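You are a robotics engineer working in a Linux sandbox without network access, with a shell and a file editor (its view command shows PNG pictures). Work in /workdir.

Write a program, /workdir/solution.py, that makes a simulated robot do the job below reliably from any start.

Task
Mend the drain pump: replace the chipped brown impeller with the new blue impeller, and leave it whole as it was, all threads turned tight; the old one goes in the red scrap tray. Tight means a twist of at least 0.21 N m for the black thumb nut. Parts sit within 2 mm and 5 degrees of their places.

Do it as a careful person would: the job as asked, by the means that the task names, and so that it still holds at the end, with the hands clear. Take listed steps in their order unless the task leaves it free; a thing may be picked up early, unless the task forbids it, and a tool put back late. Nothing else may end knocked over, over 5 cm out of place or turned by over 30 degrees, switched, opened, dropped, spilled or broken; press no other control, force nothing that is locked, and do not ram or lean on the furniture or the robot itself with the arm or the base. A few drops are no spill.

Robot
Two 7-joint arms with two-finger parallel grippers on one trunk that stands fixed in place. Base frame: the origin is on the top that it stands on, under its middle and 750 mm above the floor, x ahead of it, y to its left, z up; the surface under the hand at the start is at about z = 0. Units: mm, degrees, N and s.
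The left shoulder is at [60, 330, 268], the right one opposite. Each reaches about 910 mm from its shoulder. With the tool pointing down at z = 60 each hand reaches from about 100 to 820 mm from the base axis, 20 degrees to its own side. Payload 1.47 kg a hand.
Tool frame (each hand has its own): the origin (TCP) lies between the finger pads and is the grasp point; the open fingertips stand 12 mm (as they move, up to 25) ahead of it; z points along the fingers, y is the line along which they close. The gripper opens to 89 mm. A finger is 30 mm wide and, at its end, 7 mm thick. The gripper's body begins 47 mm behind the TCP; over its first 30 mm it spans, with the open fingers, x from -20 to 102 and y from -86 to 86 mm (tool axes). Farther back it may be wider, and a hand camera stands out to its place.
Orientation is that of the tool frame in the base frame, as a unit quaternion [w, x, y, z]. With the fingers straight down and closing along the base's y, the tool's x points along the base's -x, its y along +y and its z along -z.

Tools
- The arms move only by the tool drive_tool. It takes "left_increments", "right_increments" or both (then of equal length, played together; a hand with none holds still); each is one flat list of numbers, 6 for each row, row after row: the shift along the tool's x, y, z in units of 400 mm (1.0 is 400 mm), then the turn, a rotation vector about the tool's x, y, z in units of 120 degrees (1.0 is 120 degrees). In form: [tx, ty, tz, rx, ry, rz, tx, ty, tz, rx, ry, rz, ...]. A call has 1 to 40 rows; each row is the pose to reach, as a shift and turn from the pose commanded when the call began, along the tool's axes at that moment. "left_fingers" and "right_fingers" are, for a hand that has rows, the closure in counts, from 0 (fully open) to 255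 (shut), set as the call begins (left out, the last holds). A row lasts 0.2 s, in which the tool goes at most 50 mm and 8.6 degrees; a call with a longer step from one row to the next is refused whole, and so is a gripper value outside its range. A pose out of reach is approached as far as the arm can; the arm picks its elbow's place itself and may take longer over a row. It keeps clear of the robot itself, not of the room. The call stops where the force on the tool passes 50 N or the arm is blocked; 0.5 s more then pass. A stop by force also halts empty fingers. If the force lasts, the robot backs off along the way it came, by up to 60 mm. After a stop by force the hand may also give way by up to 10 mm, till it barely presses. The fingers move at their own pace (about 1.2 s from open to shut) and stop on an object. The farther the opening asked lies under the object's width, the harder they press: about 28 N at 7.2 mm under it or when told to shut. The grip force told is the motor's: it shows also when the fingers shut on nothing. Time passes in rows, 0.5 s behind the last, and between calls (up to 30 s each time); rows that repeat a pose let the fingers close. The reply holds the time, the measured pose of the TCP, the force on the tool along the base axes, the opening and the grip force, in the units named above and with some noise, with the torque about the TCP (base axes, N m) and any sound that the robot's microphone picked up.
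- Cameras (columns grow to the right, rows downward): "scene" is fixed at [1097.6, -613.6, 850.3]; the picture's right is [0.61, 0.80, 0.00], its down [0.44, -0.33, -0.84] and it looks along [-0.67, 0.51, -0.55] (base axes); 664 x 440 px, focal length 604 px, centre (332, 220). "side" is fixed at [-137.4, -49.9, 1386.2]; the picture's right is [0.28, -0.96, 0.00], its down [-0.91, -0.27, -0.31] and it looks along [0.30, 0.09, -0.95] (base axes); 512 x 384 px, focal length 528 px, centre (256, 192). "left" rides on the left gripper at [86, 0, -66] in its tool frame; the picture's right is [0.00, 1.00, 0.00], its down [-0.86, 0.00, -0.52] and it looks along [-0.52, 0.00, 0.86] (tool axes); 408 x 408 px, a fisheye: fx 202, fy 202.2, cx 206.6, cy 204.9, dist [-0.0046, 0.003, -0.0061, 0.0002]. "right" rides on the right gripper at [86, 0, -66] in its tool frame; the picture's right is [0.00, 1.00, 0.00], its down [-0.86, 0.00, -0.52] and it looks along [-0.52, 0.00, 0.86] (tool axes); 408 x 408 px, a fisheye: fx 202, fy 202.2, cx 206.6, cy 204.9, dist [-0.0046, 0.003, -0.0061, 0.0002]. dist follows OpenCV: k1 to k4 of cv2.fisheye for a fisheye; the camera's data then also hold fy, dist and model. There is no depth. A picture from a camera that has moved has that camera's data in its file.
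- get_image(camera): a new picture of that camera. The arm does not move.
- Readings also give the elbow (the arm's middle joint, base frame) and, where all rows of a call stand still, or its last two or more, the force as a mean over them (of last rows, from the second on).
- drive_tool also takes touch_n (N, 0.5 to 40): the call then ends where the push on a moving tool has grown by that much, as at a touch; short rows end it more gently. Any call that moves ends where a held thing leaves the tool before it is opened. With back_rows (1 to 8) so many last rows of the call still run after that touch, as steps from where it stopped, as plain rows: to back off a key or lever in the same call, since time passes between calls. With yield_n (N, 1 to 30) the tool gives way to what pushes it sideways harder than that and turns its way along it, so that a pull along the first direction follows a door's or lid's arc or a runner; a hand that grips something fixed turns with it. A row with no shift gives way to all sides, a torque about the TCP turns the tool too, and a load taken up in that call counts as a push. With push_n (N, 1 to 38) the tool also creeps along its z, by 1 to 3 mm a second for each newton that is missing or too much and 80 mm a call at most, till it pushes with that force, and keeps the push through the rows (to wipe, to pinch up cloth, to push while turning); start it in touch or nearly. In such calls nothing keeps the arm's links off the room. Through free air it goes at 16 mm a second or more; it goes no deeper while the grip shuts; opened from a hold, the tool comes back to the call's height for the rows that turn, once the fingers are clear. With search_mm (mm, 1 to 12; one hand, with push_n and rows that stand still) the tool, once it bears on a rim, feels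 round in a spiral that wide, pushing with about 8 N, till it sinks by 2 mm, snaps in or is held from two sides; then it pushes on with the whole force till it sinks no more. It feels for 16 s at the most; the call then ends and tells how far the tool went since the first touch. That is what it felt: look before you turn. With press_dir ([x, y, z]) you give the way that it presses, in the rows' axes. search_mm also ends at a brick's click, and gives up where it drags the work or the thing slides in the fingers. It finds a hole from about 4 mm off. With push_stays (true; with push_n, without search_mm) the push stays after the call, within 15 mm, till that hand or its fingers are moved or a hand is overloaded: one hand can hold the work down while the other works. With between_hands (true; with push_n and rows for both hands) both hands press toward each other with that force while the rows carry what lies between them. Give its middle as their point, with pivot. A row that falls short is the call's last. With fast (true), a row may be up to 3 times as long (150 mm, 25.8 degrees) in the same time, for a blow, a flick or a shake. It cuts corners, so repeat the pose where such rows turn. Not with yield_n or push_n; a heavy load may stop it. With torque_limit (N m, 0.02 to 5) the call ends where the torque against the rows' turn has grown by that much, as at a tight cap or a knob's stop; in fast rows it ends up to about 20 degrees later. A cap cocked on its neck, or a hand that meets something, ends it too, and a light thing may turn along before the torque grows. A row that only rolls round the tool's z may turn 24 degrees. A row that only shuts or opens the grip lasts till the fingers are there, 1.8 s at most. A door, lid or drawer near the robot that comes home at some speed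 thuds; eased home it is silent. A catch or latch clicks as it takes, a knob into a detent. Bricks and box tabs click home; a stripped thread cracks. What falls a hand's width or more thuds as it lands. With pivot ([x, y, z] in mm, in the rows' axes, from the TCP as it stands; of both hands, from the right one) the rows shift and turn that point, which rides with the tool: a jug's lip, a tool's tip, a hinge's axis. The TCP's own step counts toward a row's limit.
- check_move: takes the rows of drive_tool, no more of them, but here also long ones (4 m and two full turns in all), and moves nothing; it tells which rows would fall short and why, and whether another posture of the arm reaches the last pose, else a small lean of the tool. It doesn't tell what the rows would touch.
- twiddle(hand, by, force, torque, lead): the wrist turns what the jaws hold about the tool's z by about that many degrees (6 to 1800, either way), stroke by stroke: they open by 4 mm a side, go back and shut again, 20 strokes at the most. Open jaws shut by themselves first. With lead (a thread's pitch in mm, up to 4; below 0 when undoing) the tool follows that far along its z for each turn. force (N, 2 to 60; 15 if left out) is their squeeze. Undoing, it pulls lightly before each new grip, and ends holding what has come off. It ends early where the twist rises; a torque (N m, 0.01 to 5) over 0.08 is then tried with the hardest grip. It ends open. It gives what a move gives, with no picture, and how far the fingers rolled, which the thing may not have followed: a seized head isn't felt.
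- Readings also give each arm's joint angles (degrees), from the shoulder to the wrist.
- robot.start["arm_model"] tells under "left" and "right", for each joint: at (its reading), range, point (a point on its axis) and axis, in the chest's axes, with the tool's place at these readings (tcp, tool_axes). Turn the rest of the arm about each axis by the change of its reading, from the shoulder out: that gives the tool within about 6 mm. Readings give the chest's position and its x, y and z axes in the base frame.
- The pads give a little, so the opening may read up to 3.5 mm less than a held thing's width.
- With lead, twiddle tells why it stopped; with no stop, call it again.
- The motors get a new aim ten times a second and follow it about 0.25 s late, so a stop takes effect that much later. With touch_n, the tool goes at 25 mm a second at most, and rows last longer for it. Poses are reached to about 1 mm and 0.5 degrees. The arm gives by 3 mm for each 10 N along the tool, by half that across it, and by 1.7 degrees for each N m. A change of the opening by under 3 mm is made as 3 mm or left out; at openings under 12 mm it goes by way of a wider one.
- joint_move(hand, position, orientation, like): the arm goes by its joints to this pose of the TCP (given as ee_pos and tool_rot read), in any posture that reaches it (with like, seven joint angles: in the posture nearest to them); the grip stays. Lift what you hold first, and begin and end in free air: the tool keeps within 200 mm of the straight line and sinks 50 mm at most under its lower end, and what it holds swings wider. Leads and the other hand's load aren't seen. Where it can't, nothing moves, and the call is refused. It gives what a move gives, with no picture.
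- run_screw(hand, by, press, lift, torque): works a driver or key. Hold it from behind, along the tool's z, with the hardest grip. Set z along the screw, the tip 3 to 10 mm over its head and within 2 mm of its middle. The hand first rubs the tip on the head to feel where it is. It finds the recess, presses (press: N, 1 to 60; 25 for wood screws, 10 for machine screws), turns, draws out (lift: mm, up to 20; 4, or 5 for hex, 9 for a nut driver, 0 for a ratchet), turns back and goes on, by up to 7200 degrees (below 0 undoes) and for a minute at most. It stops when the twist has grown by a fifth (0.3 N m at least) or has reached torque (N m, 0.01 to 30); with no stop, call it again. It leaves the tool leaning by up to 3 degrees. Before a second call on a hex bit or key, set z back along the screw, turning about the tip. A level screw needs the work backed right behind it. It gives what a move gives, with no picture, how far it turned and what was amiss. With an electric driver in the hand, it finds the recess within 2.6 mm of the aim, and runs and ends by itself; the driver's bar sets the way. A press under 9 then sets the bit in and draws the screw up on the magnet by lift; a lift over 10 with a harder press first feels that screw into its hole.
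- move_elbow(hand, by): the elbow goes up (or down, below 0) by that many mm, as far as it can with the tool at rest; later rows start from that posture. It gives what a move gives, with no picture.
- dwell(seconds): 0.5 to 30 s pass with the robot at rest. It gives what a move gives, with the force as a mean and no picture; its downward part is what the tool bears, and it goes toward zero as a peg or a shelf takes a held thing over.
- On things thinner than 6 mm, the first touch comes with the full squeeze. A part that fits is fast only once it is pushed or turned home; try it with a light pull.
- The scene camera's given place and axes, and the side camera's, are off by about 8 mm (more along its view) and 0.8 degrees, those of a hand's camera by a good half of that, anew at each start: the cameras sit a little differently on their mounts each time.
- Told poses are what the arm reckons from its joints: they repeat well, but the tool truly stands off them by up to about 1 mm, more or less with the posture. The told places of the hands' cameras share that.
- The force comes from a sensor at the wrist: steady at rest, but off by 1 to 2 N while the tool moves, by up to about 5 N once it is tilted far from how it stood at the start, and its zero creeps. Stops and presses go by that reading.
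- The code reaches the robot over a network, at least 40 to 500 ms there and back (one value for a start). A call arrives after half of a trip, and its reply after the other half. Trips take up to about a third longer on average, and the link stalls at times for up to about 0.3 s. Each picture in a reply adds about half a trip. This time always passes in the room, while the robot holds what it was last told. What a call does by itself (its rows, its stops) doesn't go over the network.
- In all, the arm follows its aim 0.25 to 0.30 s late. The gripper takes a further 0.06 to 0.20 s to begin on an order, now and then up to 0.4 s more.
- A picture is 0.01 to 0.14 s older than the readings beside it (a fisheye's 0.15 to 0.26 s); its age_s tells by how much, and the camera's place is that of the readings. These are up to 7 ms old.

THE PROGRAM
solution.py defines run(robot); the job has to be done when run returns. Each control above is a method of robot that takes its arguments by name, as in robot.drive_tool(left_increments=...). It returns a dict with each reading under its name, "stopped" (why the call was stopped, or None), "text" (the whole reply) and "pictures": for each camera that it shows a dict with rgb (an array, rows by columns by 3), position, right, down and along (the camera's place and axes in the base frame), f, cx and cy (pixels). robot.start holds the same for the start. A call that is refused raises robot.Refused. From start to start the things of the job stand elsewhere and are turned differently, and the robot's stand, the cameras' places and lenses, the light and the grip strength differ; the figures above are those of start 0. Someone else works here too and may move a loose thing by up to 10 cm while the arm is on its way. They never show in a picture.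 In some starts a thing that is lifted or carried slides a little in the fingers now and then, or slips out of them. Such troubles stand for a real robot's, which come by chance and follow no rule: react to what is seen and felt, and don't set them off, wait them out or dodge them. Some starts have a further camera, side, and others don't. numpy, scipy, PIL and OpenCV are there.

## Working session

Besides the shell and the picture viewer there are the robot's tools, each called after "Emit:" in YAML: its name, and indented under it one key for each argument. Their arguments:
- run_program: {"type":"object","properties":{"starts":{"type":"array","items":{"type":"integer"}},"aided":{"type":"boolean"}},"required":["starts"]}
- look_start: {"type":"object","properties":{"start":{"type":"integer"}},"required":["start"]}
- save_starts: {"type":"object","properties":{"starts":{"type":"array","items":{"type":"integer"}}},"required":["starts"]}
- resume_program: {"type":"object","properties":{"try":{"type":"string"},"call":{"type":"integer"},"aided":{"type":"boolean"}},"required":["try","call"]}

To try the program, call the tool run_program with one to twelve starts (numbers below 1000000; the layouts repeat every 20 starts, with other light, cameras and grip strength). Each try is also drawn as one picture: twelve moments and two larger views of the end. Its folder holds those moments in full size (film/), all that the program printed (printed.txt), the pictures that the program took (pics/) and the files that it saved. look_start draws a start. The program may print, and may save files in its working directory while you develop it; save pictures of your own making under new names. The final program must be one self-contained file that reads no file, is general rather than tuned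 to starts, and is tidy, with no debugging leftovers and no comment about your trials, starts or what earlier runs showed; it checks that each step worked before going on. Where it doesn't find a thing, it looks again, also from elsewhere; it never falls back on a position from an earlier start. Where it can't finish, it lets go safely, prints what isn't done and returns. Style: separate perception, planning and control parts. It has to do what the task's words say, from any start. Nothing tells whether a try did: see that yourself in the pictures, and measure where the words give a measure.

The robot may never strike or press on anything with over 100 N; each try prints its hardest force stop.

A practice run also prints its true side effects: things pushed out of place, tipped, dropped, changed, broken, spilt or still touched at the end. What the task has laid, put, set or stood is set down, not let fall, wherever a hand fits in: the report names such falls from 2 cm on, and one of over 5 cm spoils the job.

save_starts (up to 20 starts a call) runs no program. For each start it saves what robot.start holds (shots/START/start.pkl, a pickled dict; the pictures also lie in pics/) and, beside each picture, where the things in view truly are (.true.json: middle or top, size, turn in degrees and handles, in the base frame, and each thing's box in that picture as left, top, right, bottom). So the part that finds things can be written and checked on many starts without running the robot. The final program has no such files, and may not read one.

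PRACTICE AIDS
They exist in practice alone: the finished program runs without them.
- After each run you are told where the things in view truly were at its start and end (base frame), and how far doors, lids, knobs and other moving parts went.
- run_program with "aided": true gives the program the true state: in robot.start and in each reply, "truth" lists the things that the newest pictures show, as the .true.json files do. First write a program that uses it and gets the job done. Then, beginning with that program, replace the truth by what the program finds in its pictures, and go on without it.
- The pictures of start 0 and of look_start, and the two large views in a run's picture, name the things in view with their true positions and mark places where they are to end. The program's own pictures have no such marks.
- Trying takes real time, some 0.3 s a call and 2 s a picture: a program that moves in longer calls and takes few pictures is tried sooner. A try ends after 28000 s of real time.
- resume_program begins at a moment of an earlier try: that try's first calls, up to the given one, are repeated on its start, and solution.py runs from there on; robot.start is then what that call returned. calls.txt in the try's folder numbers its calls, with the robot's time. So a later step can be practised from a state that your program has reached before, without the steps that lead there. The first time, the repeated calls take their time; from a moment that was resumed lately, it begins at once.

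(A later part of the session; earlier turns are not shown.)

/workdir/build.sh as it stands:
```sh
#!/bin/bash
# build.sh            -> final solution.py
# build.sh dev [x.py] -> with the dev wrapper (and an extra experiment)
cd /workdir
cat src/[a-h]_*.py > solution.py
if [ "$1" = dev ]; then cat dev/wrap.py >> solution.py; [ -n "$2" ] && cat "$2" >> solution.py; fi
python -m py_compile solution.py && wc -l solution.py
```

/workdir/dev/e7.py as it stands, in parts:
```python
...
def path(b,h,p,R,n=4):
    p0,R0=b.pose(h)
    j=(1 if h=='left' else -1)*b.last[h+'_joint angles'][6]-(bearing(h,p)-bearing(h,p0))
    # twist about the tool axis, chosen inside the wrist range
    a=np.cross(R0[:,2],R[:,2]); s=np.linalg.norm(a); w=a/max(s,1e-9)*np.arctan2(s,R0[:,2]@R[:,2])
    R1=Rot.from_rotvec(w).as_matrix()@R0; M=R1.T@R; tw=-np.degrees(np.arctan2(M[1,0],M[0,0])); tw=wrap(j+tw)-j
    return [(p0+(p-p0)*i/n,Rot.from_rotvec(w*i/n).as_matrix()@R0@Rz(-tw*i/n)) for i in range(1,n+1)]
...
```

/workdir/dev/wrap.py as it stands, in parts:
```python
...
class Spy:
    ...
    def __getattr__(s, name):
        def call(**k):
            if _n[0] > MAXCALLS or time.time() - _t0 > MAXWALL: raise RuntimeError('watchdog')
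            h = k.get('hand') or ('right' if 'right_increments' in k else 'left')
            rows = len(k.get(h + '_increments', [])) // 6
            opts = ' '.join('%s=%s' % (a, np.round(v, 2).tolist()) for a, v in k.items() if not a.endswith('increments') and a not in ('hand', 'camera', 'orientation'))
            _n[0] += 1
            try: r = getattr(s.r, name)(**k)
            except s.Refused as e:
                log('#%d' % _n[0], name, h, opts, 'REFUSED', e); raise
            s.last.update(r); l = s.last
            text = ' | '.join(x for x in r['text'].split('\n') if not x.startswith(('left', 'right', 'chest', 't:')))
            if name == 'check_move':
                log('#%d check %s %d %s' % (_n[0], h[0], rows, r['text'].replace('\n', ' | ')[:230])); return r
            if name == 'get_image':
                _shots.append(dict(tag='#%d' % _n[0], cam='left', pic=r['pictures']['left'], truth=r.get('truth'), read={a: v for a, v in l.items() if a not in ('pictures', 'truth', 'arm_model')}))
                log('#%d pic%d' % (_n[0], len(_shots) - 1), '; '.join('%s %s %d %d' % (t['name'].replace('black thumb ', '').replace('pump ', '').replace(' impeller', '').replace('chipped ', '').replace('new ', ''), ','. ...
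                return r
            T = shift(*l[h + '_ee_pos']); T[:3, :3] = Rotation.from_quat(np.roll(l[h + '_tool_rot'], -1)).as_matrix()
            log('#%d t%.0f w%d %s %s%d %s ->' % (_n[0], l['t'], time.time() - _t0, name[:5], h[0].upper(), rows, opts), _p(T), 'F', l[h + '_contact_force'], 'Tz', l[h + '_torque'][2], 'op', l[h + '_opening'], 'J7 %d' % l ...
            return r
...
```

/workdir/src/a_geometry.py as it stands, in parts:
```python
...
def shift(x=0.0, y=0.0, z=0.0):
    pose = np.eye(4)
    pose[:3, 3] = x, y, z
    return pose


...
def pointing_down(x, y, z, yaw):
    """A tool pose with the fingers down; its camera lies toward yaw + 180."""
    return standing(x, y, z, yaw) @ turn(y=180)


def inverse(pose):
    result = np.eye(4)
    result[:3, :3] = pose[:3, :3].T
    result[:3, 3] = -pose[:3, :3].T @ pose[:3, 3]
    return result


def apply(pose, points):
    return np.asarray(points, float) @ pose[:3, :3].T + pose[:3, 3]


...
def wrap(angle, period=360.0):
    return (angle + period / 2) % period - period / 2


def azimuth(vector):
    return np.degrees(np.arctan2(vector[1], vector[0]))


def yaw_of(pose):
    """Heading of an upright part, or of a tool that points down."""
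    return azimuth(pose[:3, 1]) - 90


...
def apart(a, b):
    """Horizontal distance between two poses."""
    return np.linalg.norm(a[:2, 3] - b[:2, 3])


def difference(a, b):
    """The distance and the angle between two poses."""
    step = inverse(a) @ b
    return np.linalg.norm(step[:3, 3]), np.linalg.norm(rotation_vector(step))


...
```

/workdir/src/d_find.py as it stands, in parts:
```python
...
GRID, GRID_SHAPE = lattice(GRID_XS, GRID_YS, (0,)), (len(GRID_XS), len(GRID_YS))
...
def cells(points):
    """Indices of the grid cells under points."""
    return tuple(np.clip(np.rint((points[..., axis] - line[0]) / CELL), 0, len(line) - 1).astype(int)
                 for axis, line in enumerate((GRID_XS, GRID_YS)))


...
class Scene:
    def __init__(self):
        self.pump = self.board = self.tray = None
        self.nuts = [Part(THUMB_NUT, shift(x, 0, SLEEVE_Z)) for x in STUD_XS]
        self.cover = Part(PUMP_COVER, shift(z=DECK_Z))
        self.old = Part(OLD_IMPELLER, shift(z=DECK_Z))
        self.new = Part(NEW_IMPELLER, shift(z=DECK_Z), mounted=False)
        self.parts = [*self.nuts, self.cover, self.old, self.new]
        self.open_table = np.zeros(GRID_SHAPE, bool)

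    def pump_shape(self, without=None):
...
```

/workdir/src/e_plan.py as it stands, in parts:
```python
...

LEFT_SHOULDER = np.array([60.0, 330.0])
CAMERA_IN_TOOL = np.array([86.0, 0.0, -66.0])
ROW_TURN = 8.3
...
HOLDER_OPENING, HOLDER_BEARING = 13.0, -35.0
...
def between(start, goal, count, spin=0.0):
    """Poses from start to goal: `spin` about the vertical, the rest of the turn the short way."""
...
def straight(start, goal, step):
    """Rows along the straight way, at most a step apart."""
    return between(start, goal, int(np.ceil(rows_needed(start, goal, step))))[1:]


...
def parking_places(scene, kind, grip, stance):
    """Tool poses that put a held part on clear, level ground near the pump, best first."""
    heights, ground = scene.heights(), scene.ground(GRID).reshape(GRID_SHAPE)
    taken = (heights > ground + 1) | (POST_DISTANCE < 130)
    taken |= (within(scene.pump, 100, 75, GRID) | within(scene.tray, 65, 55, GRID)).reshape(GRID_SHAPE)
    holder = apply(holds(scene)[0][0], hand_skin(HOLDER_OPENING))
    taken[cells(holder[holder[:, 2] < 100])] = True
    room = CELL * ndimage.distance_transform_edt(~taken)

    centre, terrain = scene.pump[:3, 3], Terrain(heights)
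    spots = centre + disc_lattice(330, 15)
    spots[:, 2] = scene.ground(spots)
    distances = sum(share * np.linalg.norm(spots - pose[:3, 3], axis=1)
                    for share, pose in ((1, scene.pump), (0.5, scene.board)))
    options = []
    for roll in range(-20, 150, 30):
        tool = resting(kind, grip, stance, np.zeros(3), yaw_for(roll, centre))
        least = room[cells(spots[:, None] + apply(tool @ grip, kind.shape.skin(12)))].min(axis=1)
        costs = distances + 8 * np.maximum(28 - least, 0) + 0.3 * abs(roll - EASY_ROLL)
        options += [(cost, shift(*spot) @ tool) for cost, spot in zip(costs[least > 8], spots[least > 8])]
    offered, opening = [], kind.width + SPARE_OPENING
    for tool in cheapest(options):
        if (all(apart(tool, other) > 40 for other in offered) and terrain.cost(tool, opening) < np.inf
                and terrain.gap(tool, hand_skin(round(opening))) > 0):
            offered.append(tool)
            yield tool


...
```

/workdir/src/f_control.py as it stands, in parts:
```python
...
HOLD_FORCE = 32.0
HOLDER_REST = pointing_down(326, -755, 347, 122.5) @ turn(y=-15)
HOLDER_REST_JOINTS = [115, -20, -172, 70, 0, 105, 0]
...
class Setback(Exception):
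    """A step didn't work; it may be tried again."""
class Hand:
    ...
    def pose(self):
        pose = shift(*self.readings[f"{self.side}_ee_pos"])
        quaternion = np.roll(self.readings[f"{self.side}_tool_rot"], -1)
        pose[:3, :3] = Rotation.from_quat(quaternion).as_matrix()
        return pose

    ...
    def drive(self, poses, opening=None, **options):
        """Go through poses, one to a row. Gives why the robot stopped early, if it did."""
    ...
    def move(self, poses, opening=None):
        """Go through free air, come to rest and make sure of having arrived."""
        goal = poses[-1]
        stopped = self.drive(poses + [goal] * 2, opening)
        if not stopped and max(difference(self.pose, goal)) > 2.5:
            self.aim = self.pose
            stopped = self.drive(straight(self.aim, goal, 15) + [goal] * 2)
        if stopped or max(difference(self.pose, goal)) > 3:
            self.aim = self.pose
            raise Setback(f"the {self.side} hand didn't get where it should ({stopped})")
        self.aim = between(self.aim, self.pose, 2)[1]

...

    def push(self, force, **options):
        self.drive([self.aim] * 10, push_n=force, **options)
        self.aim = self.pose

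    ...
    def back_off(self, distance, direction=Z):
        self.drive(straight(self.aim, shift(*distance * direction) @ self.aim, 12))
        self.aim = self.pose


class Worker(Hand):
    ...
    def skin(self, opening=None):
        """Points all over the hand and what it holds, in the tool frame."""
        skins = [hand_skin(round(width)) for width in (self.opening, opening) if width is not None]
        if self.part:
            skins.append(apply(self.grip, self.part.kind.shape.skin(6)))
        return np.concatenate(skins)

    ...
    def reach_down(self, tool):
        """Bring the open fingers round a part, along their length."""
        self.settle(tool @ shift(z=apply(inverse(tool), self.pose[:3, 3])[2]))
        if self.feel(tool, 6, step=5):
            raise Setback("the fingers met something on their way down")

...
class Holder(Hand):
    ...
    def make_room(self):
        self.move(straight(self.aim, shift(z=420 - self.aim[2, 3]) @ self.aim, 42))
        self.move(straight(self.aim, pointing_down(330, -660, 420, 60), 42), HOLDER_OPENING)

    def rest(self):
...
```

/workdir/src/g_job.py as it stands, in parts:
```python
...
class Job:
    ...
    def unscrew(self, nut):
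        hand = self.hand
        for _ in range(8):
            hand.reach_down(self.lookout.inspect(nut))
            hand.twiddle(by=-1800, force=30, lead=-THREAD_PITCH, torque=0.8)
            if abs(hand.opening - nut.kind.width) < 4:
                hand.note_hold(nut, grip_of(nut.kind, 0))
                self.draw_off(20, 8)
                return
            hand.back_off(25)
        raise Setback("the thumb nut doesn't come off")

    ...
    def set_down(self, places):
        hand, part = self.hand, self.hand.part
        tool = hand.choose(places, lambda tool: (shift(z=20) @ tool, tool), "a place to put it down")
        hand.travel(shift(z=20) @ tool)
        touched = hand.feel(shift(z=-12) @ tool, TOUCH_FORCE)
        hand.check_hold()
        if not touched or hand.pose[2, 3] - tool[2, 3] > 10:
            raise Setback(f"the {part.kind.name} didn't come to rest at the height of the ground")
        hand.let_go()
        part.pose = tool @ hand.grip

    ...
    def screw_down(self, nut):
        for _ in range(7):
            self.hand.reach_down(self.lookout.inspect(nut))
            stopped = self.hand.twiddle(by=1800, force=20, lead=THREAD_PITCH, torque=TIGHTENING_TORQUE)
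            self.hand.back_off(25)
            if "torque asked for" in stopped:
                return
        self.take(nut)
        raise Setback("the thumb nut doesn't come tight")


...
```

```bash
cd /workdir/runs; grep -E "^==|\* (find_part|sight|calib|find_rect|find_pump)|!!|touch_n=3.5" 013_start4/log.txt | head -24 | cut -c1-300; echo; grep -E "^==|\* (find_part|sight|calib|find_rect|find_pump)|!!|check.*short|touch_n=3.5|joint" 013_start8/log.txt | head -44 | cut -c1-270
```

```text
== make room for the left arm #0 w0
== find the pump, the board and the tray #4 w7
  * find_pump [221.8 -270.7 0.0] y-97.4 t0.0ag 0.75 0.57 3.9s
  * find_rectangle wood[275.9 18.0 0.0] y82.1 t0.0ag 0.65 0.87 0.1s
  * find_rectangle red[257.0 206.9 0.0] y95.2 t0.0ag 0.63 0.78 0.1s
  * calibrate [225.4 -263.2 0.0] y-97.7 t0.0ag 0.74 0.72 0.73 0.71 0.77 0.71 mount [5.01, 2.46, 3.69, -0.05, 0.14, 0.28] 0.8s
  * find_rectangle wood[279.6 25.2 0.0] y81.9 t0.0ag 0.75 0.85 0.63 0.54 0.00 0.76 0.2s
  * find_rectangle red[261.4 213.1 0.0] y95.2 t0.0ag 0.63 0.79 0.00 0.00 0.00 0.65 0.1s
== find the blue impeller #22 w36
  * sight_part blue impeller[[189, -5, 10]] 0.0s
  * sight_part blue impeller[[189, -4, 10]] 0.0s
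  * find_part blue impeller[189.2 -5.1 8.0] y1.0 t0.0ag 0.79 0.71 0.6s
== take off the first thumb nut #32 w48
#57 t277 w379 drive L16 touch_n=3.5 -> [300.1 -128.6 27.8] y175.6 t179.7 F [0.1, 0.0, 0.5] Tz 0.0 op 27.6 J7 60  stopped in row 12 (left hand): the force on the tool changed by as much as was asked; the commanded pose now lies on the row's line, as far along as the tool got
  * sight_part thumb nut[[301, -129, 14]] 0.0s
  * find_part thumb nut[301.0 -128.9 0.0] y0.8 t0.0ag 0.61 0.58 0.2s
== take off the second thumb nut #64 w386
#92 t501 w684 drive L16 touch_n=3.5 -> [240.3 -113.7 27.2] y145.7 t179.9 F [-0.2, 0.0, 0.1] Tz 0.0 op 26.8 J7 41  stopped in row 13 (left hand): the force on the tool changed by as much as was asked; the commanded pose now lies on the row's line, as far along as the tool got
  * sight_part thumb nut[[240, -113, 14]] 0.1s
  * find_part thumb nut[239.7 -113.5 0.0] y5.0 t0.0ag 0.63 0.62 0.3s
== take off the cover #99 w692
#109 t528 w712 drive L17 touch_n=3.5 -> [390.6 -203.6 78.4] y-154.8 t179.5 F [0.4, -0.2, -0.4] Tz -0.01 op 28.8 J7 86  stopped in row 4 (left hand): the force on the tool changed by as much as was asked; the commanded pose now lies on the row's line, as far along as the tool got
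!! #109 Trying to take off the cover: the cover didn't come to rest at the height of the ground.
#114 t536 w722 drive L17 touch_n=3.5 -> [389.4 -203.8 78.5] y-154.1 t179.5 F [0.0, 0.0, 0.3] Tz -0.01 op 28.8 J7 87  stopped in row 5 (left hand): the force on the tool changed by as much as was asked; the commanded pose now lies on the row's line, as far along as the tool got

== make room for the left arm #0 w0
#4 t11 w7 joint R0 position=[326.0, -755.0, 347.0] like=[115, -20, -172, 70, 0, 105, 0] -> [325.8 -755.3 346.8] y122.3 t164.9 F [0.0, -0.1, 0.2] Tz 0.0 op 13.6 J7 3  
== find the pump, the board and the tray #4 w7
  * find_pump [158.8 -150.9 0.0] y-141.1 t0.0ag 0.74 0.67 3.2s
  * find_rectangle wood[232.5 106.2 0.0] y93.3 t0.0ag 0.66 0.87 0.1s
  * find_rectangle red[213.2 299.5 0.0] y93.7 t0.0ag 0.69 0.48 0.1s
  * calibrate [161.6 -150.7 0.0] y-141.3 t0.0ag 0.75 0.67 0.76 0.72 0.71 0.75 mount [1.38, 3.08, 3.39, 0.31, -0.26, -0.02] 0.8s
  * find_rectangle wood[234.7 106.0 0.0] y93.2 t0.0ag 0.75 0.85 0.73 0.67 0.62 0.28 0.2s
  * find_rectangle red[216.8 296.3 0.0] y93.4 t0.0ag 0.69 0.57 0.00 0.58 0.00 0.00 0.1s
== find the blue impeller #20 w35
  * sight_part blue impeller[[213, 34, 10]] 0.0s
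  * sight_part blue impeller[[214, 33, 10]] 0.0s
  * find_part blue impeller[212.5 33.8 8.0] y53.4 t0.0ag 0.78 0.73 0.7s
== take off the first thumb nut #30 w48
#76 t406 w539 drive L17 touch_n=3.5 -> [265.5 -45.6 27.9] y172.0 t179.9 F [0.7, -0.1, -0.1] Tz 0.01 op 27.5 J7 57  stopped in row 13 (left hand): the force on the tool changed by as much as was asked; the commanded pose now lies on the row's line, as far along as the to
  * sight_part thumb nut[[267, -46, 14]] 0.1s
  * find_part thumb nut[266.4 -45.1 0.0] y-106.0 t0.0ag 0.58 0.57 1.8s
== take off the second thumb nut #83 w547
#111 t637 w860 drive L16 touch_n=3.5 -> [221.3 103.8 35.6] y171.9 t179.7 F [1.1, 0.0, 0.5] Tz 0.01 op 27.9 J7 43  stopped in row 12 (left hand): the force on the tool changed by as much as was asked; the commanded pose now lies on the row's line, as far along as the too
  * sight_part thumb nut[[221, 104, 22]] 0.1s
  * find_part thumb nut[221.1 104.3 8.0] y1.0 t0.0ag 0.71 0.80 0.3s
== take off the cover #118 w868
#130 t671 w895 drive L17 touch_n=3.5 -> [283.1 -255.9 61.9] y172.0 t179.4 F [0.8, 0.2, 0.1] Tz 0.01 op 28.9 J7 71  stopped in row 14 (left hand): the force on the tool changed by as much as was asked; the commanded pose now lies on the row's line, as far along as the to
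  * sight_part cover[[303, -255, 38]] 0.1s
  * find_part cover[282.9 -255.3 0.0] y-142.7 t0.0ag 0.77 0.77 1.8s
== put the brown impeller in the scrap tray #137 w904
#142 t693 w914 joint R0 position=[262.69, -123.36, 289.78] like=[80, -45, -70, 130, 0, 92, 62] -> [262.7 -123.4 289.5] y170.3 t135.0 F [1.5, -0.5, -0.4] Tz 0.0 op 13.6 J7 55  
#147 t708 w927 drive R24 touch_n=3.5 -> [213.8 -115.7 100.5] y170.8 t134.9 F [1.1, -0.4, 0.5] Tz 0.03 op 13.6 J7 40  stopped in row 23 (right hand): the force on the tool changed by as much as was asked; the commanded pose now lies on the row's line, as far along as the
```

```bash
cd /workdir/runs; sed -n '/== take off the second/,/== take off the cover/p' 013_start4/log.txt | grep -E "pic|twidd|drive L[12][0-9]" | cut -c1-200; echo; sed -n '/== take off the first/,/== take off the second/p' 013_start8/log.txt | grep -E "twidd|check" | cut -c1-240; grep -c . 013_start8/log.txt; sed -n '/== take off the cover/,/== put the brown/p' 013_start8/log.txt | cut -c1-150 | tail -16
```

```text
#67 pic15 motor 225,-263,59 -98 0; blue 189,-5,18 91 0; cover 212,-258,98 -98 0; nut 232,-206,114 -98 0; nut 301,-129,9 -100 0; brown 225,-263,82 -98 0
#72 t358 w487 twidd L0 by=-1800 force=30 lead=-1.0 torque=0.8 -> [232.9 -205.3 137.0] y-87.5 t179.4 F [0.2, 0.0, -0.3] Tz 0.0 op 42.0 J7 164  fingers rolled: -820.0 | strokes: 6
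#75 t364 w490 drive L18 left_fingers=132 -> [232.7 -206.3 172.3] y172.4 t179.7 F [0.0, 0.0, -0.2] Tz -0.01 op 42.0 J7 68  
#76 pic16 motor 225,-263,59 -98 0; blue 189,-5,18 91 0; cover 212,-258,98 -98 0; nut 232,-206,117 3 0; nut 301,-129,9 -100 0; brown 225,-263,82 -98 0
#81 t434 w587 twidd L0 by=-1800 force=30 lead=-1.0 torque=0.8 -> [232.5 -205.8 138.7] y-98.1 t179.6 F [0.2, -0.3, -0.1] Tz -0.01 op 40.8 J7 155  fingers rolled: -810.0 | strokes: 6
#84 t440 w591 drive L17 left_fingers=132 -> [233.4 -205.8 173.9] y172.7 t179.9 F [0.2, 0.1, -0.2] Tz -0.01 op 44.0 J7 69  
#85 pic17 motor 225,-263,59 -98 0; blue 189,-5,18 91 0; cover 212,-258,98 -98 0; nut 232,-206,119 96 0; nut 301,-129,9 -100 0; brown 225,-263,82 -98 0
#87 t491 w670 twidd L0 by=-1800 force=30 lead=-1.0 torque=0.8 -> [233.4 -205.0 145.0] y-97.4 t179.6 F [0.2, 0.0, -0.5] Tz -0.01 op 26.8 J7 155  fingers rolled: -630.0 | strokes: 5 | stopped: it has co
#90 t497 w679 drive L20  -> [240.2 -113.4 47.6] y145.7 t179.9 F [0.2, -0.1, -0.3] Tz -0.01 op 26.8 J7 40  
#92 t501 w684 drive L16 touch_n=3.5 -> [240.3 -113.7 27.2] y145.7 t179.9 F [-0.2, 0.0, 0.1] Tz 0.0 op 26.8 J7 41  stopped in row 13 (left hand): the force on the tool changed by as much as was asked; 
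#96 t507 w689 drive L10  -> [172.1 -113.2 81.3] y179.7 t179.8 F [0.3, -0.2, -0.4] Tz -0.01 op 42.4 J7 79  
#97 pic18 motor 225,-263,59 -98 0; blue 189,-5,18 91 0; cover 212,-258,98 -98 0; nut 240,-114,9 -108 0; nut 361,-179,9 -100 0; brown 225,-263,82 -98 0
#99 pic19 motor 225,-263,59 -98 0; blue 189,-5,18 91 0; cover 212,-258,98 -98 0; nut 240,-114,9 -108 0; nut 361,-179,9 -100 0; brown 225,-263,82 -98 0

#31 check l 12 every row is in reach
#38 t135 w176 twidd L0 by=-1800 force=30 lead=-1.0 torque=0.8 -> [120.8 -183.5 135.5] y-110.4 t179.9 F [0.4, -0.2, -0.5] Tz 0.01 op 40.5 J7 157  fingers rolled: -540.0 | strokes: 6
#40 check l 13 every row is in reach
#47 t214 w297 twidd L0 by=-1800 force=30 lead=-1.0 torque=0.8 -> [121.1 -183.5 136.9] y-111.5 t179.2 F [0.5, 0.0, -0.5] Tz 0.01 op 39.1 J7 155  fingers rolled: -540.0 | strokes: 6
#49 check l 13 every row is in reach
#56 t290 w399 twidd L0 by=-1800 force=30 lead=-1.0 torque=0.8 -> [120.7 -183.4 138.1] y-112.0 t179.3 F [0.7, 0.0, -0.4] Tz 0.0 op 39.1 J7 155  fingers rolled: -540.0 | strokes: 6
#58 check l 13 every row is in reach
#65 t368 w496 twidd L0 by=-1800 force=30 lead=-1.0 torque=0.8 -> [120.7 -183.6 141.7] y-111.5 t179.3 F [0.7, 0.2, -0.6] Tz 0.01 op 39.4 J7 156  fingers rolled: -540.0 | strokes: 6
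#67 check l 13 every row is in reach
#71 t394 w525 twidd L0 by=-1800 force=30 lead=-1.0 torque=0.8 -> [121.4 -184.0 144.5] y-111.5 t179.8 F [0.7, 0.0, -0.5] Tz -0.01 op 27.5 J7 155  fingers rolled: -180.0 | strokes: 2 | stopped: it has come off its thread and is still held
#73 check l 26 every row is in reach
#79 check l 9 every row is in reach
238
#125 t657 w877 drive L8 touch_n=6 -> [162.0 -150.1 133.5] y173.5 t179.5 F [0.9, 0.2, -0.1] Tz 0.01 op 45.6 J7 77  
#126 t658 w879 drive L1 left_fingers=255 -> [162.0 -150.2 133.9] y173.5 t179.7 F [1.1, 0.1, 0.0] Tz 0.01 op 28.9 J7 77  
#127 t662 w884 drive L14 touch_n=10 -> [161.9 -150.0 188.3] y173.5 t179.7 F [0.7, 0.2, -0.8] Tz -0.01 op 28.9 J7 75  
#128 check l 20 every row is in reach
#129 t667 w891 drive L20  -> [282.6 -255.4 82.0] y172.0 t179.4 F [0.9, 0.1, -0.7] Tz 0.0 op 28.9 J7 71  
#130 t671 w895 drive L17 touch_n=3.5 -> [283.1 -255.9 61.9] y172.0 t179.4 F [0.8, 0.2, 0.1] Tz 0.01 op 28.9 J7 71  stopped in row 14 (left hand): the 
#131 t672 w896 drive L1 left_fingers=127 -> [283.1 -255.9 61.9] y172.0 t179.4 F [1.0, 0.0, -0.5] Tz 0.0 op 44.9 J7 71  
#132 t674 w897 drive L3  -> [281.8 -255.4 96.7] y172.0 t179.4 F [1.0, 0.1, -0.6] Tz 0.01 op 44.9 J7 70  
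#133 check l 7 every row is in reach
#134 t677 w899 drive L7  -> [215.3 -254.9 107.0] y179.9 t179.9 F [0.9, 0.1, -0.4] Tz 0.01 op 44.9 J7 83  
#135 pic23 motor 162,-151,59 -141 0; blue 213,33,18 53 0; cover 277,-243,26 -143 0; nut 221,104,17 -143 0; nut 266,-46,9 -44 0; brown 162,-151,82 -141
#136 t679 w901 drive L7  -> [281.7 -255.6 107.1] y179.9 t179.9 F [0.9, 0.2, -0.4] Tz 0.01 op 44.9 J7 77  
#137 pic24 motor 162,-151,59 -141 0; blue 213,33,18 53 0; cover 277,-243,26 -143 0; nut 221,104,17 -143 0; nut 266,-46,9 -44 0; brown 162,-151,82 -141
  * sight_part cover[[303, -255, 38]] 0.1s
  * find_part cover[282.9 -255.3 0.0] y-142.7 t0.0ag 0.77 0.77 1.8s
== put the brown impeller in the scrap tray #137 w904
```

```bash
cd /workdir; python - <<'E'
def sub(p,*pairs):
    s=open(p).read()
    for a,b in zip(pairs[::2],pairs[1::2]):
        assert s.count(a)==1,(p,a,s.count(a)); s=s.replace(a,b)
    open(p,'w').write(s)
open('dev/ed.py','w').write('''def sub(p,*pairs):
    p='/workdir/'+p; s=open(p).read()
    for a,b in zip(pairs[::2],pairs[1::2]):
        assert s.count(a)==1,(p,a,s.count(a)); s=s.replace(a,b)
    open(p,'w').write(s)
def cut(p,a,b,new):
    p='/workdir/'+p; s=open(p).read(); assert s.count(a)==1,(a,s.count(a)); i=s.index(a); j=s.index(b,i+1) if b else len(s)
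    open(p,'w').write(s[:i]+new+s[j:])
''')
import sys; sys.path.insert(0,'dev')
from ed import *
sub('dev/wrap.py',"np.round(v, 2).tolist()","np.round(np.array(v, float), 2).tolist()",
"text[:170])","text.replace('the force on the tool changed by as much as was asked', 'TOUCH').replace(\"; the commanded pose now lies on the row's line, as far along as the tool got\", '').replace('stopped in ', '').replace(' (%s hand)' % h, '')[:200])")
cut('src/f_control.py','        self.aim = between(self.aim, self.pose, 2)[1]','    def push(self','''        self.aim = between(self.aim, self.pose, 3)[1]

    def settle(self, goal):
        """Go the last short way to a pose, as exactly as the arm can."""
        for _ in range(3):
            self.drive(straight(self.aim, goal, 10) + [goal])
            if max(difference(self.pose, goal)) < 0.7:
                break
            self.aim = between(self.aim, self.pose, 2)[1]

    def feel(self, goal, force, step=2.0):
        """Go straight toward a pose till the hand meets a force; tells whether it did."""
        rows = [self.aim] + straight(self.aim, goal, max(step, difference(self.aim, goal)[0] / 39))
        if self.drive(rows[1:], touch_n=force) is None:
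            return False
        way = between(rows[0], goal, 400)
        self.aim = min(way, key=lambda pose: np.linalg.norm(pose[:3, 3] - self.pose[:3, 3]))
        return True

''')
sub('src/f_control.py','''        self.settle(tool @ shift(z=apply(inverse(tool), self.pose[:3, 3])[2]))
''','''        above = tool @ shift(z=apply(inverse(tool), self.pose[:3, 3])[2])
        if max(difference(self.aim, above)) > 2:
            self.settle(above)
''',
'''        self.move(straight(self.aim, shift(z=420 - self.aim[2, 3]) @ self.aim, 42))
        self.move(straight(self.aim, pointing_down(330, -660, 420, 60), 42), HOLDER_OPENING)
''','''        """Go up and out to the right, unwinding the wrist on the way."""
        self.move(straight(self.aim, shift(z=HOLDER_ASIDE[2] - self.aim[2, 3]) @ self.aim, 42))
        sweep = azimuth(HOLDER_ASIDE[:2] - RIGHT_SHOULDER) - azimuth(self.aim[:2, 3] - RIGHT_SHOULDER)
        spin = self.readings["right_joint angles"][6] + sweep
        goal = pointing_down(*HOLDER_ASIDE, yaw_of(self.aim) + spin)
        count = 1 + int(max(apart(self.aim, goal) / 42, abs(spin) / ROW_TURN))
        self.move(between(self.aim, goal, count, spin)[1:], HOLDER_OPENING)
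''',
'HOLDER_REST = ','HOLDER_ASIDE = np.array([330.0, -660.0, 420.0])\nHOLDER_REST = ',
'''        self.drive(straight(self.aim, shift(*distance * direction) @ self.aim, 12))
        self.aim = self.pose
''','''        self.drive(straight(self.aim, shift(*distance * direction) @ self.aim, 12))
        if max(difference(self.aim, self.pose)) > 1.5:
            self.aim = self.pose
''')
sub('src/e_plan.py','LEFT_SHOULDER = np.array([60.0, 330.0])','LEFT_SHOULDER, RIGHT_SHOULDER = np.array([60.0, 330.0]), np.array([60.0, -330.0])',
'''    holder = apply(holds''','''    taken |= scene.no_parking
    holder = apply(holds''')
sub('src/d_find.py','''        self.open_table = np.zeros(GRID_SHAPE, bool)
''','''        self.open_table, self.no_parking = np.zeros((2, *GRID_SHAPE), bool)
''')
sub('src/g_job.py','''            raise Setback(f"the {part.kind.name} didn't come to rest''','''            self.scene.no_parking[cells(apply(tool, hand.skin()[hand.skin()[:, 2] > 0]))] = True
            raise Setback(f"the {part.kind.name} didn't come to rest''','for _ in range(8):\n            hand.reach_down','for _ in range(10):\n            hand.reach_down','for _ in range(7):','for _ in range(10):')
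E
./build.sh dev
```

```text
1950 solution.py
```

Emit:
run_program:
  starts: [0,4,8,14,22,25]
  aided: true

```text
start 0: the program ran to its end; ended at 915 s after 240 calls; force stops 0; side effects: dp worn was dropped, not set down; picture: runs/014_start0/film.png
truly, at the start (base frame, mm): pump motor middle [260.0, -135.0, 59.0], turned -94.0 degrees; new blue impeller middle [274.0, 43.0, 18.0], turned 172.0 degrees; pump cover middle [246.0, -132.0, 98.0], turned -94.0 degrees; black thumb nut middle [263.0, -78.0, 114.0], turned -94.0 degrees; black thumb nut middle [256.0, -187.0, 114.0], turned -94.0 degrees; scrap top [259.0, 316.0, 4.0], turned -79.0 degrees; drain pump leaflet middle [560.0, 100.0, 133.0], turned -90.0 degrees; bagged beige trousers middle [352.0, -523.0, 29.0], turned -103.0 degrees; open laundry bag middle [365.0, -527.0, 21.0]; folded sarong middle [353.0, -524.0, 9.0], turned -103.0 degrees; perfume spray bottle middle [629.0, -257.0, 29.0], turned 173.0 degrees; pump parts board middle [258.0, 82.0, 4.0], turned -78.0 degrees; paper slip middle [624.0, -420.0, 1.0], its own corners [[616.0, -378.0, 0.0], [588.0, -443.0, 0.0], [632.0, -462.0, 0.0], [660.0, -398.0, 0.0]], 100% lying open; perfume bottle trigger middle [662.0, -188.0, 29.0], turned to -0.0 degrees (shut 0.0, open 16.0); folded sweater middle [811.0, -532.0, 129.0], turned -97.0 degrees; red scrap tray middle [259.0, 316.0, 15.0], turned -79.0 degrees
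truly, at the end (base frame, mm): 
truly, parts that move: perfume bottle trigger turns from 0 (shut) to 16 (open) degrees: -0 at the start, -0 to -0 on the way, -0 at the end
Trying to put the brown impeller in the scrap tray: the brown impeller slipped out of the fingers.
Trying to put the brown impeller in the scrap tray: the hand can't get at the brown impeller.
Trying to put the brown impeller in the scrap tray: the hand can't get at the brown impeller.
Trying to put the brown impeller in the scrap tray: the hand can't get at the brown impeller.
Trying to put the brown impeller in the scrap tray: the hand can't get at the brown impeller.
Trying to put the brown impeller in the scrap tray: the hand can't get at the brown impeller.
Trying to put the brown impeller in the scrap tray: the hand can't get at the brown impeller.
Trying to put the brown impeller in the scrap tray: the hand can't get at the brown impeller.
Not done: put the brown impeller in the scrap tray; fit the blue impeller; put the cover back; screw on the first thumb nut; screw on the second thumb nut; check that the first thumb nut is still tight

start 4: the program ran to its end; ended at 1151 s after 311 calls; force stops 0; side effects: none; picture: runs/014_start4/film.png
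truly, at the start (base frame, mm): pump motor middle [225.0, -263.0, 59.0], turned -98.0 degrees; new blue impeller middle [189.0, -5.0, 18.0], turned 91.0 degrees; pump cover middle [212.0, -258.0, 98.0], turned -98.0 degrees; black thumb nut middle [232.0, -206.0, 114.0], turned -98.0 degrees; black thumb nut middle [218.0, -315.0, 114.0], turned -98.0 degrees; chipped brown impeller middle [225.0, -263.0, 82.0], turned -98.0 degrees; scrap top [261.0, 214.0, 4.0], turned -85.0 degrees; drain pump leaflet middle [552.0, 69.0, 133.0], turned -94.0 degrees; bagged beige trousers middle [352.0, -573.0, 29.0], turned -103.0 degrees; open laundry bag middle [365.0, -577.0, 21.0]; folded sarong middle [353.0, -574.0, 9.0], turned -103.0 degrees; pump parts board middle [279.0, 26.0, 4.0], turned -98.0 degrees; perfume bottle trigger middle [662.0, -238.0, 29.0], turned to -0.0 degrees (shut 0.0, open 16.0); paper slip middle [624.0, -470.0, 1.0], its own corners [[616.0, -429.0, 0.0], [588.0, -493.0, 0.0], [632.0, -512.0, 0.0], [660.0, -448.0, 0.0]], 100% lying open; red scrap tray middle [261.0, 214.0, 15.0], turned -85.0 degrees
truly, at the end (base frame, mm): pump motor middle [227.0, -261.0, 59.0], turned -96.0 degrees; new blue impeller middle [227.0, -262.0, 82.0], turned 174.0 degrees; pump cover middle [214.0, -257.0, 98.0], turned -96.0 degrees; black thumb nut middle [233.0, -204.0, 114.0], turned -157.0 degrees; black thumb nut middle [221.0, -313.0, 114.0], turned -75.0 degrees; chipped brown impeller middle [263.0, 214.0, 14.0], turned -179.0 degrees; scrap top [261.0, 214.0, 4.0], turned -85.0 degrees; drain pump leaflet middle [552.0, 69.0, 133.0], turned -94.0 degrees; red scrap tray middle [261.0, 214.0, 15.0], turned -85.0 degrees; pump parts board middle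 [279.0, 26.0, 4.0], turned -98.0 degrees; bagged beige trousers middle [352.0, -573.0, 29.0], turned -103.0 degrees; open laundry bag middle [365.0, -577.0, 21.0]; folded sarong middle [353.0, -574.0, 9.0], turned -103.0 degrees
truly, parts that move: perfume bottle trigger turns from 0 (shut) to 16 (open) degrees: -0 at the start, -0 to -0 on the way, -0 at the end
The pump is mended.

start 8: the program ran to its end; ended at 1255 s after 344 calls; force stops 8, the hardest at 83 N; side effects: none; picture: runs/014_start8/film.png
truly, at the start (base frame, mm): pump motor middle [162.0, -151.0, 59.0], turned -141.0 degrees; new blue impeller middle [213.0, 33.0, 18.0], turned 53.0 degrees; pump cover middle [155.0, -139.0, 98.0], turned -141.0 degrees; black thumb nut middle [207.0, -115.0, 114.0], turned -141.0 degrees; black thumb nut middle [121.0, -184.0, 114.0], turned -141.0 degrees; chipped brown impeller middle [162.0, -151.0, 82.0], turned -141.0 degrees; scrap top [217.0, 294.0, 4.0], turned -87.0 degrees; drain pump leaflet middle [504.0, 97.0, 133.0], turned -88.0 degrees; bagged beige trousers middle [302.0, -523.0, 29.0], turned -103.0 degrees; open laundry bag middle [315.0, -527.0, 21.0]; folded sarong middle [303.0, -524.0, 9.0], turned -103.0 degrees; perfume bottle trigger middle [612.0, -188.0, 29.0], turned to -0.0 degrees (shut 0.0, open 16.0); pump parts board middle [235.0, 107.0, 4.0], turned -87.0 degrees; paper slip middle [574.0, -420.0, 1.0], its own corners [[566.0, -379.0, 0.0], [538.0, -443.0, 0.0], [582.0, -462.0, 0.0], [610.0, -398.0, 0.0]], 100% lying open; perfume spray bottle middle [579.0, -257.0, 29.0], turned 173.0 degrees; folded t-shirt middle [813.0, 172.0, 93.0], turned -87.0 degrees
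truly, at the end (base frame, mm): pump motor middle [153.0, -161.0, 59.0], turned -141.0 degrees; new blue impeller middle [213.0, 33.0, 18.0], turned 53.0 degrees; pump cover middle [292.0, -243.0, 26.0], turned -143.0 degrees; black thumb nut middle [221.0, 104.0, 17.0], turned -142.0 degrees; black thumb nut middle [266.0, -45.0, 9.0], turned -45.0 degrees; chipped brown impeller middle [153.0, -161.0, 82.0], turned -141.0 degrees; scrap top [217.0, 294.0, 4.0], turned -87.0 degrees; drain pump leaflet middle [504.0, 97.0, 133.0], turned -88.0 degrees; pump parts board middle [235.0, 107.0, 4.0], turned -87.0 degrees; red scrap tray middle [217.0, 294.0, 15.0], turned -87.0 degrees; bagged beige trousers middle [302.0, -523.0, 29.0], turned -103.0 degrees; open laundry bag middle [315.0, -527.0, 21.0]; folded sarong middle [303.0, -524.0, 9.0], turned -103.0 degrees
truly, parts that move: perfume bottle trigger turns from 0 (shut) to 16 (open) degrees: -0 at the start, -0 to -0 on the way, -0 at the end
Trying to put the brown impeller in the scrap tray: the left hand didn't get where it should (stopped in row 13 (right hand): the force on the tool passed its limit at 53 N (the readings are from after the stop) (hand on the other arm); the commanded pose is now the measured one).
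Trying to put the brown impeller in the scrap tray: the left hand didn't get where it should (stopped in row 13 (left hand): the force on the tool passed its limit at 81 N (the readings are from after the stop) (hand on the other arm); the commanded pose is now the measured one).
Trying to put the brown impeller in the scrap tray: the left hand didn't get where it should (stopped in row 13 (left hand): the force on the tool passed its limit at 60 N (the readings are from after the stop) (hand on the other arm); the commanded pose is now the measured one).
Trying to put the brown impeller in the scrap tray: the left hand didn't get where it should (stopped in row 13 (left hand): the force on the tool passed its limit at 83 N (the readings are from after the stop) (hand on the other arm); the commanded pose is now the measured one).
Trying to put the brown impeller in the scrap tray: the left hand didn't get where it should (stopped in row 13 (left hand): the force on the tool passed its limit at 60 N (the readings are from after the stop) (hand on the other arm); the commanded pose is now the measured one).
Trying to put the brown impeller in the scrap tray: the left hand didn't get where it should (stopped in row 13 (right hand): the force on the tool passed its limit at 51 N (the readings are from after the stop) (hand on the other arm); the commanded pose is now the measured one).
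Trying to put the brown impeller in the scrap tray: the left hand didn't get where it should (stopped in row 13 (left hand): the force on the tool passed its limit at 76 N (the readings are from after the stop) (hand on the other arm); the commanded pose is now the measured one).
Trying to put the brown impeller in the scrap tray: the left hand didn't get where it should (stopped in row 14 (left hand): the force on the tool passed its limit at 60 N (the readings are from after the stop) (hand on the other arm); the commanded pose is now the measured one).
Not done: put the brown impeller in the scrap tray; fit the blue impeller; put the cover back; screw on the first thumb nut; screw on the second thumb nut; check that the first thumb nut is still tight

start 14: the program ran to its end; ended at 1159 s after 319 calls; force stops 0; side effects: none; picture: runs/014_start14/film.png
truly, at the start (base frame, mm): pump motor middle [355.0, -180.0, 59.0], turned -80.0 degrees; new blue impeller middle [227.0, 37.0, 18.0], turned -62.0 degrees; pump cover middle [341.0, -179.0, 98.0], turned -80.0 degrees; black thumb nut middle [345.0, -123.0, 114.0], turned -80.0 degrees; black thumb nut middle [364.0, -231.0, 114.0], turned -80.0 degrees; scrap top [266.0, 230.0, 4.0], turned -71.0 degrees; drain pump leaflet middle [562.0, 71.0, 133.0], turned -91.0 degrees; pump parts board middle [299.0, 32.0, 4.0], turned -93.0 degrees; red scrap tray middle [266.0, 230.0, 15.0], turned -71.0 degrees; perfume spray bottle middle [629.0, -307.0, 29.0], turned 173.0 degrees; bagged beige trousers middle [352.0, -573.0, 29.0], turned -103.0 degrees; open laundry bag middle [365.0, -577.0, 21.0]; folded sarong middle [353.0, -574.0, 9.0], turned -103.0 degrees
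truly, at the end (base frame, mm): pump motor middle [353.0, -179.0, 59.0], turned -81.0 degrees; new blue impeller middle [353.0, -180.0, 82.0], turned 9.0 degrees; pump cover middle [339.0, -179.0, 98.0], turned -81.0 degrees; black thumb nut middle [344.0, -122.0, 114.0], turned -92.0 degrees; black thumb nut middle [361.0, -231.0, 114.0], turned -34.0 degrees; chipped brown impeller middle [266.0, 230.0, 14.0], turned -135.0 degrees; scrap top [266.0, 230.0, 4.0], turned -71.0 degrees; drain pump leaflet middle [562.0, 71.0, 133.0], turned -91.0 degrees; red scrap tray middle [266.0, 230.0, 15.0], turned -71.0 degrees; pump parts board middle [300.0, 32.0, 4.0], turned -93.0 degrees; bagged beige trousers middle [352.0, -573.0, 29.0], turned -103.0 degrees; open laundry bag middle [365.0, -577.0, 21.0]; folded sarong middle [353.0, -574.0, 9.0], turned -103.0 degrees
truly, parts that move: perfume bottle trigger turns from 0 (shut) to 16 (open) degrees: -0 at the start, -0 to -0 on the way, -0 at the end
The pump is mended.

start 22: the program ran to its end; ended at 1173 s after 320 calls; force stops 0; side effects: none; picture: runs/014_start22/film.png
truly, at the start (base frame, mm): pump motor middle [288.0, -138.0, 59.0], turned -45.0 degrees; new blue impeller middle [334.0, 47.0, 18.0], turned -136.0 degrees; pump cover middle [276.0, -146.0, 98.0], turned -45.0 degrees; black thumb nut middle [247.0, -97.0, 114.0], turned -45.0 degrees; black thumb nut middle [325.0, -175.0, 114.0], turned -45.0 degrees; chipped brown impeller middle [288.0, -138.0, 82.0], turned -45.0 degrees; scrap top [256.0, 318.0, 4.0], turned -88.0 degrees; drain pump leaflet middle [546.0, 103.0, 133.0], turned -87.0 degrees; perfume spray bottle middle [629.0, -257.0,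 29.0], turned 173.0 degrees; bagged beige trousers middle [352.0, -523.0, 29.0], turned -103.0 degrees; open laundry bag middle [365.0, -527.0, 21.0]; folded sarong middle [353.0, -524.0, 9.0], turned -103.0 degrees; pump parts board middle [302.0, 93.0, 4.0], turned -100.0 degrees; perfume bottle trigger middle [662.0, -188.0, 29.0], turned to -0.0 degrees (shut 0.0, open 16.0); paper slip middle [624.0, -420.0, 1.0], its own corners [[616.0, -379.0, 0.0], [588.0, -443.0, 0.0], [632.0, -462.0, 0.0], [660.0, -398.0, 0.0]], 100% lying open
truly, at the end (base frame, mm): pump motor middle [287.0, -137.0, 59.0], turned -46.0 degrees; new blue impeller middle [287.0, -138.0, 82.0], turned 134.0 degrees; pump cover middle [276.0, -145.0, 98.0], turned -46.0 degrees; black thumb nut middle [247.0, -96.0, 114.0], turned -85.0 degrees; black thumb nut middle [324.0, -175.0, 114.0], turned -140.0 degrees; chipped brown impeller middle [256.0, 318.0, 14.0], turned -135.0 degrees; scrap top [256.0, 318.0, 4.0], turned -88.0 degrees; drain pump leaflet middle [546.0, 103.0, 133.0], turned -87.0 degrees; pump parts board middle [302.0, 93.0, 4.0], turned -100.0 degrees; red scrap tray middle [256.0, 318.0, 15.0], turned -88.0 degrees; bagged beige trousers middle [352.0, -523.0, 29.0], turned -103.0 degrees; open laundry bag middle [365.0, -527.0, 21.0]; folded sarong middle [353.0, -524.0, 9.0], turned -103.0 degrees
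truly, parts that move: perfume bottle trigger turns from 0 (shut) to 16 (open) degrees: -0 at the start, -0 to -0 on the way, -0 at the end
The pump is mended.

start 25: the program ran to its end; ended at 1105 s after 326 calls; force stops 0; side effects: none; picture: runs/014_start25/film.png
truly, at the start (base frame, mm): pump motor middle [246.0, -156.0, 59.0], turned -26.0 degrees; new blue impeller middle [292.0, 130.0, 18.0], turned -112.0 degrees; pump cover middle [238.0, -167.0, 98.0], turned -26.0 degrees; black thumb nut middle [194.0, -131.0, 114.0], turned -26.0 degrees; black thumb nut middle [293.0, -179.0, 114.0], turned -26.0 degrees; chipped brown impeller middle [246.0, -156.0, 82.0], turned -26.0 degrees; scrap top [317.0, 304.0, 4.0], turned -107.0 degrees; pump parts board middle [348.0, 104.0, 4.0], turned -85.0 degrees; drain pump leaflet middle [597.0, 123.0, 133.0], turned -94.0 degrees; red scrap tray middle [317.0, 304.0, 15.0], turned -107.0 degrees; bagged beige trousers middle [402.0, -523.0, 29.0], turned -103.0 degrees; open laundry bag middle [415.0, -527.0, 21.0]; folded sarong middle [403.0, -524.0, 9.0], turned -103.0 degrees
truly, at the end (base frame, mm): pump motor middle [247.0, -156.0, 59.0], turned -26.0 degrees; new blue impeller middle [247.0, -156.0, 82.0], turned 154.0 degrees; pump cover middle [239.0, -167.0, 98.0], turned -25.0 degrees; black thumb nut middle [194.0, -130.0, 114.0], turned -62.0 degrees; black thumb nut middle [293.0, -178.0, 114.0], turned -44.0 degrees; chipped brown impeller middle [318.0, 304.0, 14.0], turned -165.0 degrees; scrap top [317.0, 304.0, 4.0], turned -107.0 degrees; pump parts board middle [348.0, 104.0, 4.0], turned -85.0 degrees; drain pump leaflet middle [597.0, 123.0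, 133.0], turned -94.0 degrees; red scrap tray middle [317.0, 304.0, 15.0], turned -107.0 degrees; bagged beige trousers middle [402.0, -523.0, 29.0], turned -103.0 degrees; open laundry bag middle [415.0, -527.0, 21.0]; folded sarong middle [403.0, -524.0, 9.0], turned -103.0 degrees
truly, parts that move: perfume bottle trigger turns from 0 (shut) to 16 (open) degrees: -0 at the start, -0 to -0 on the way, -0 at the end
The pump is mended.
```

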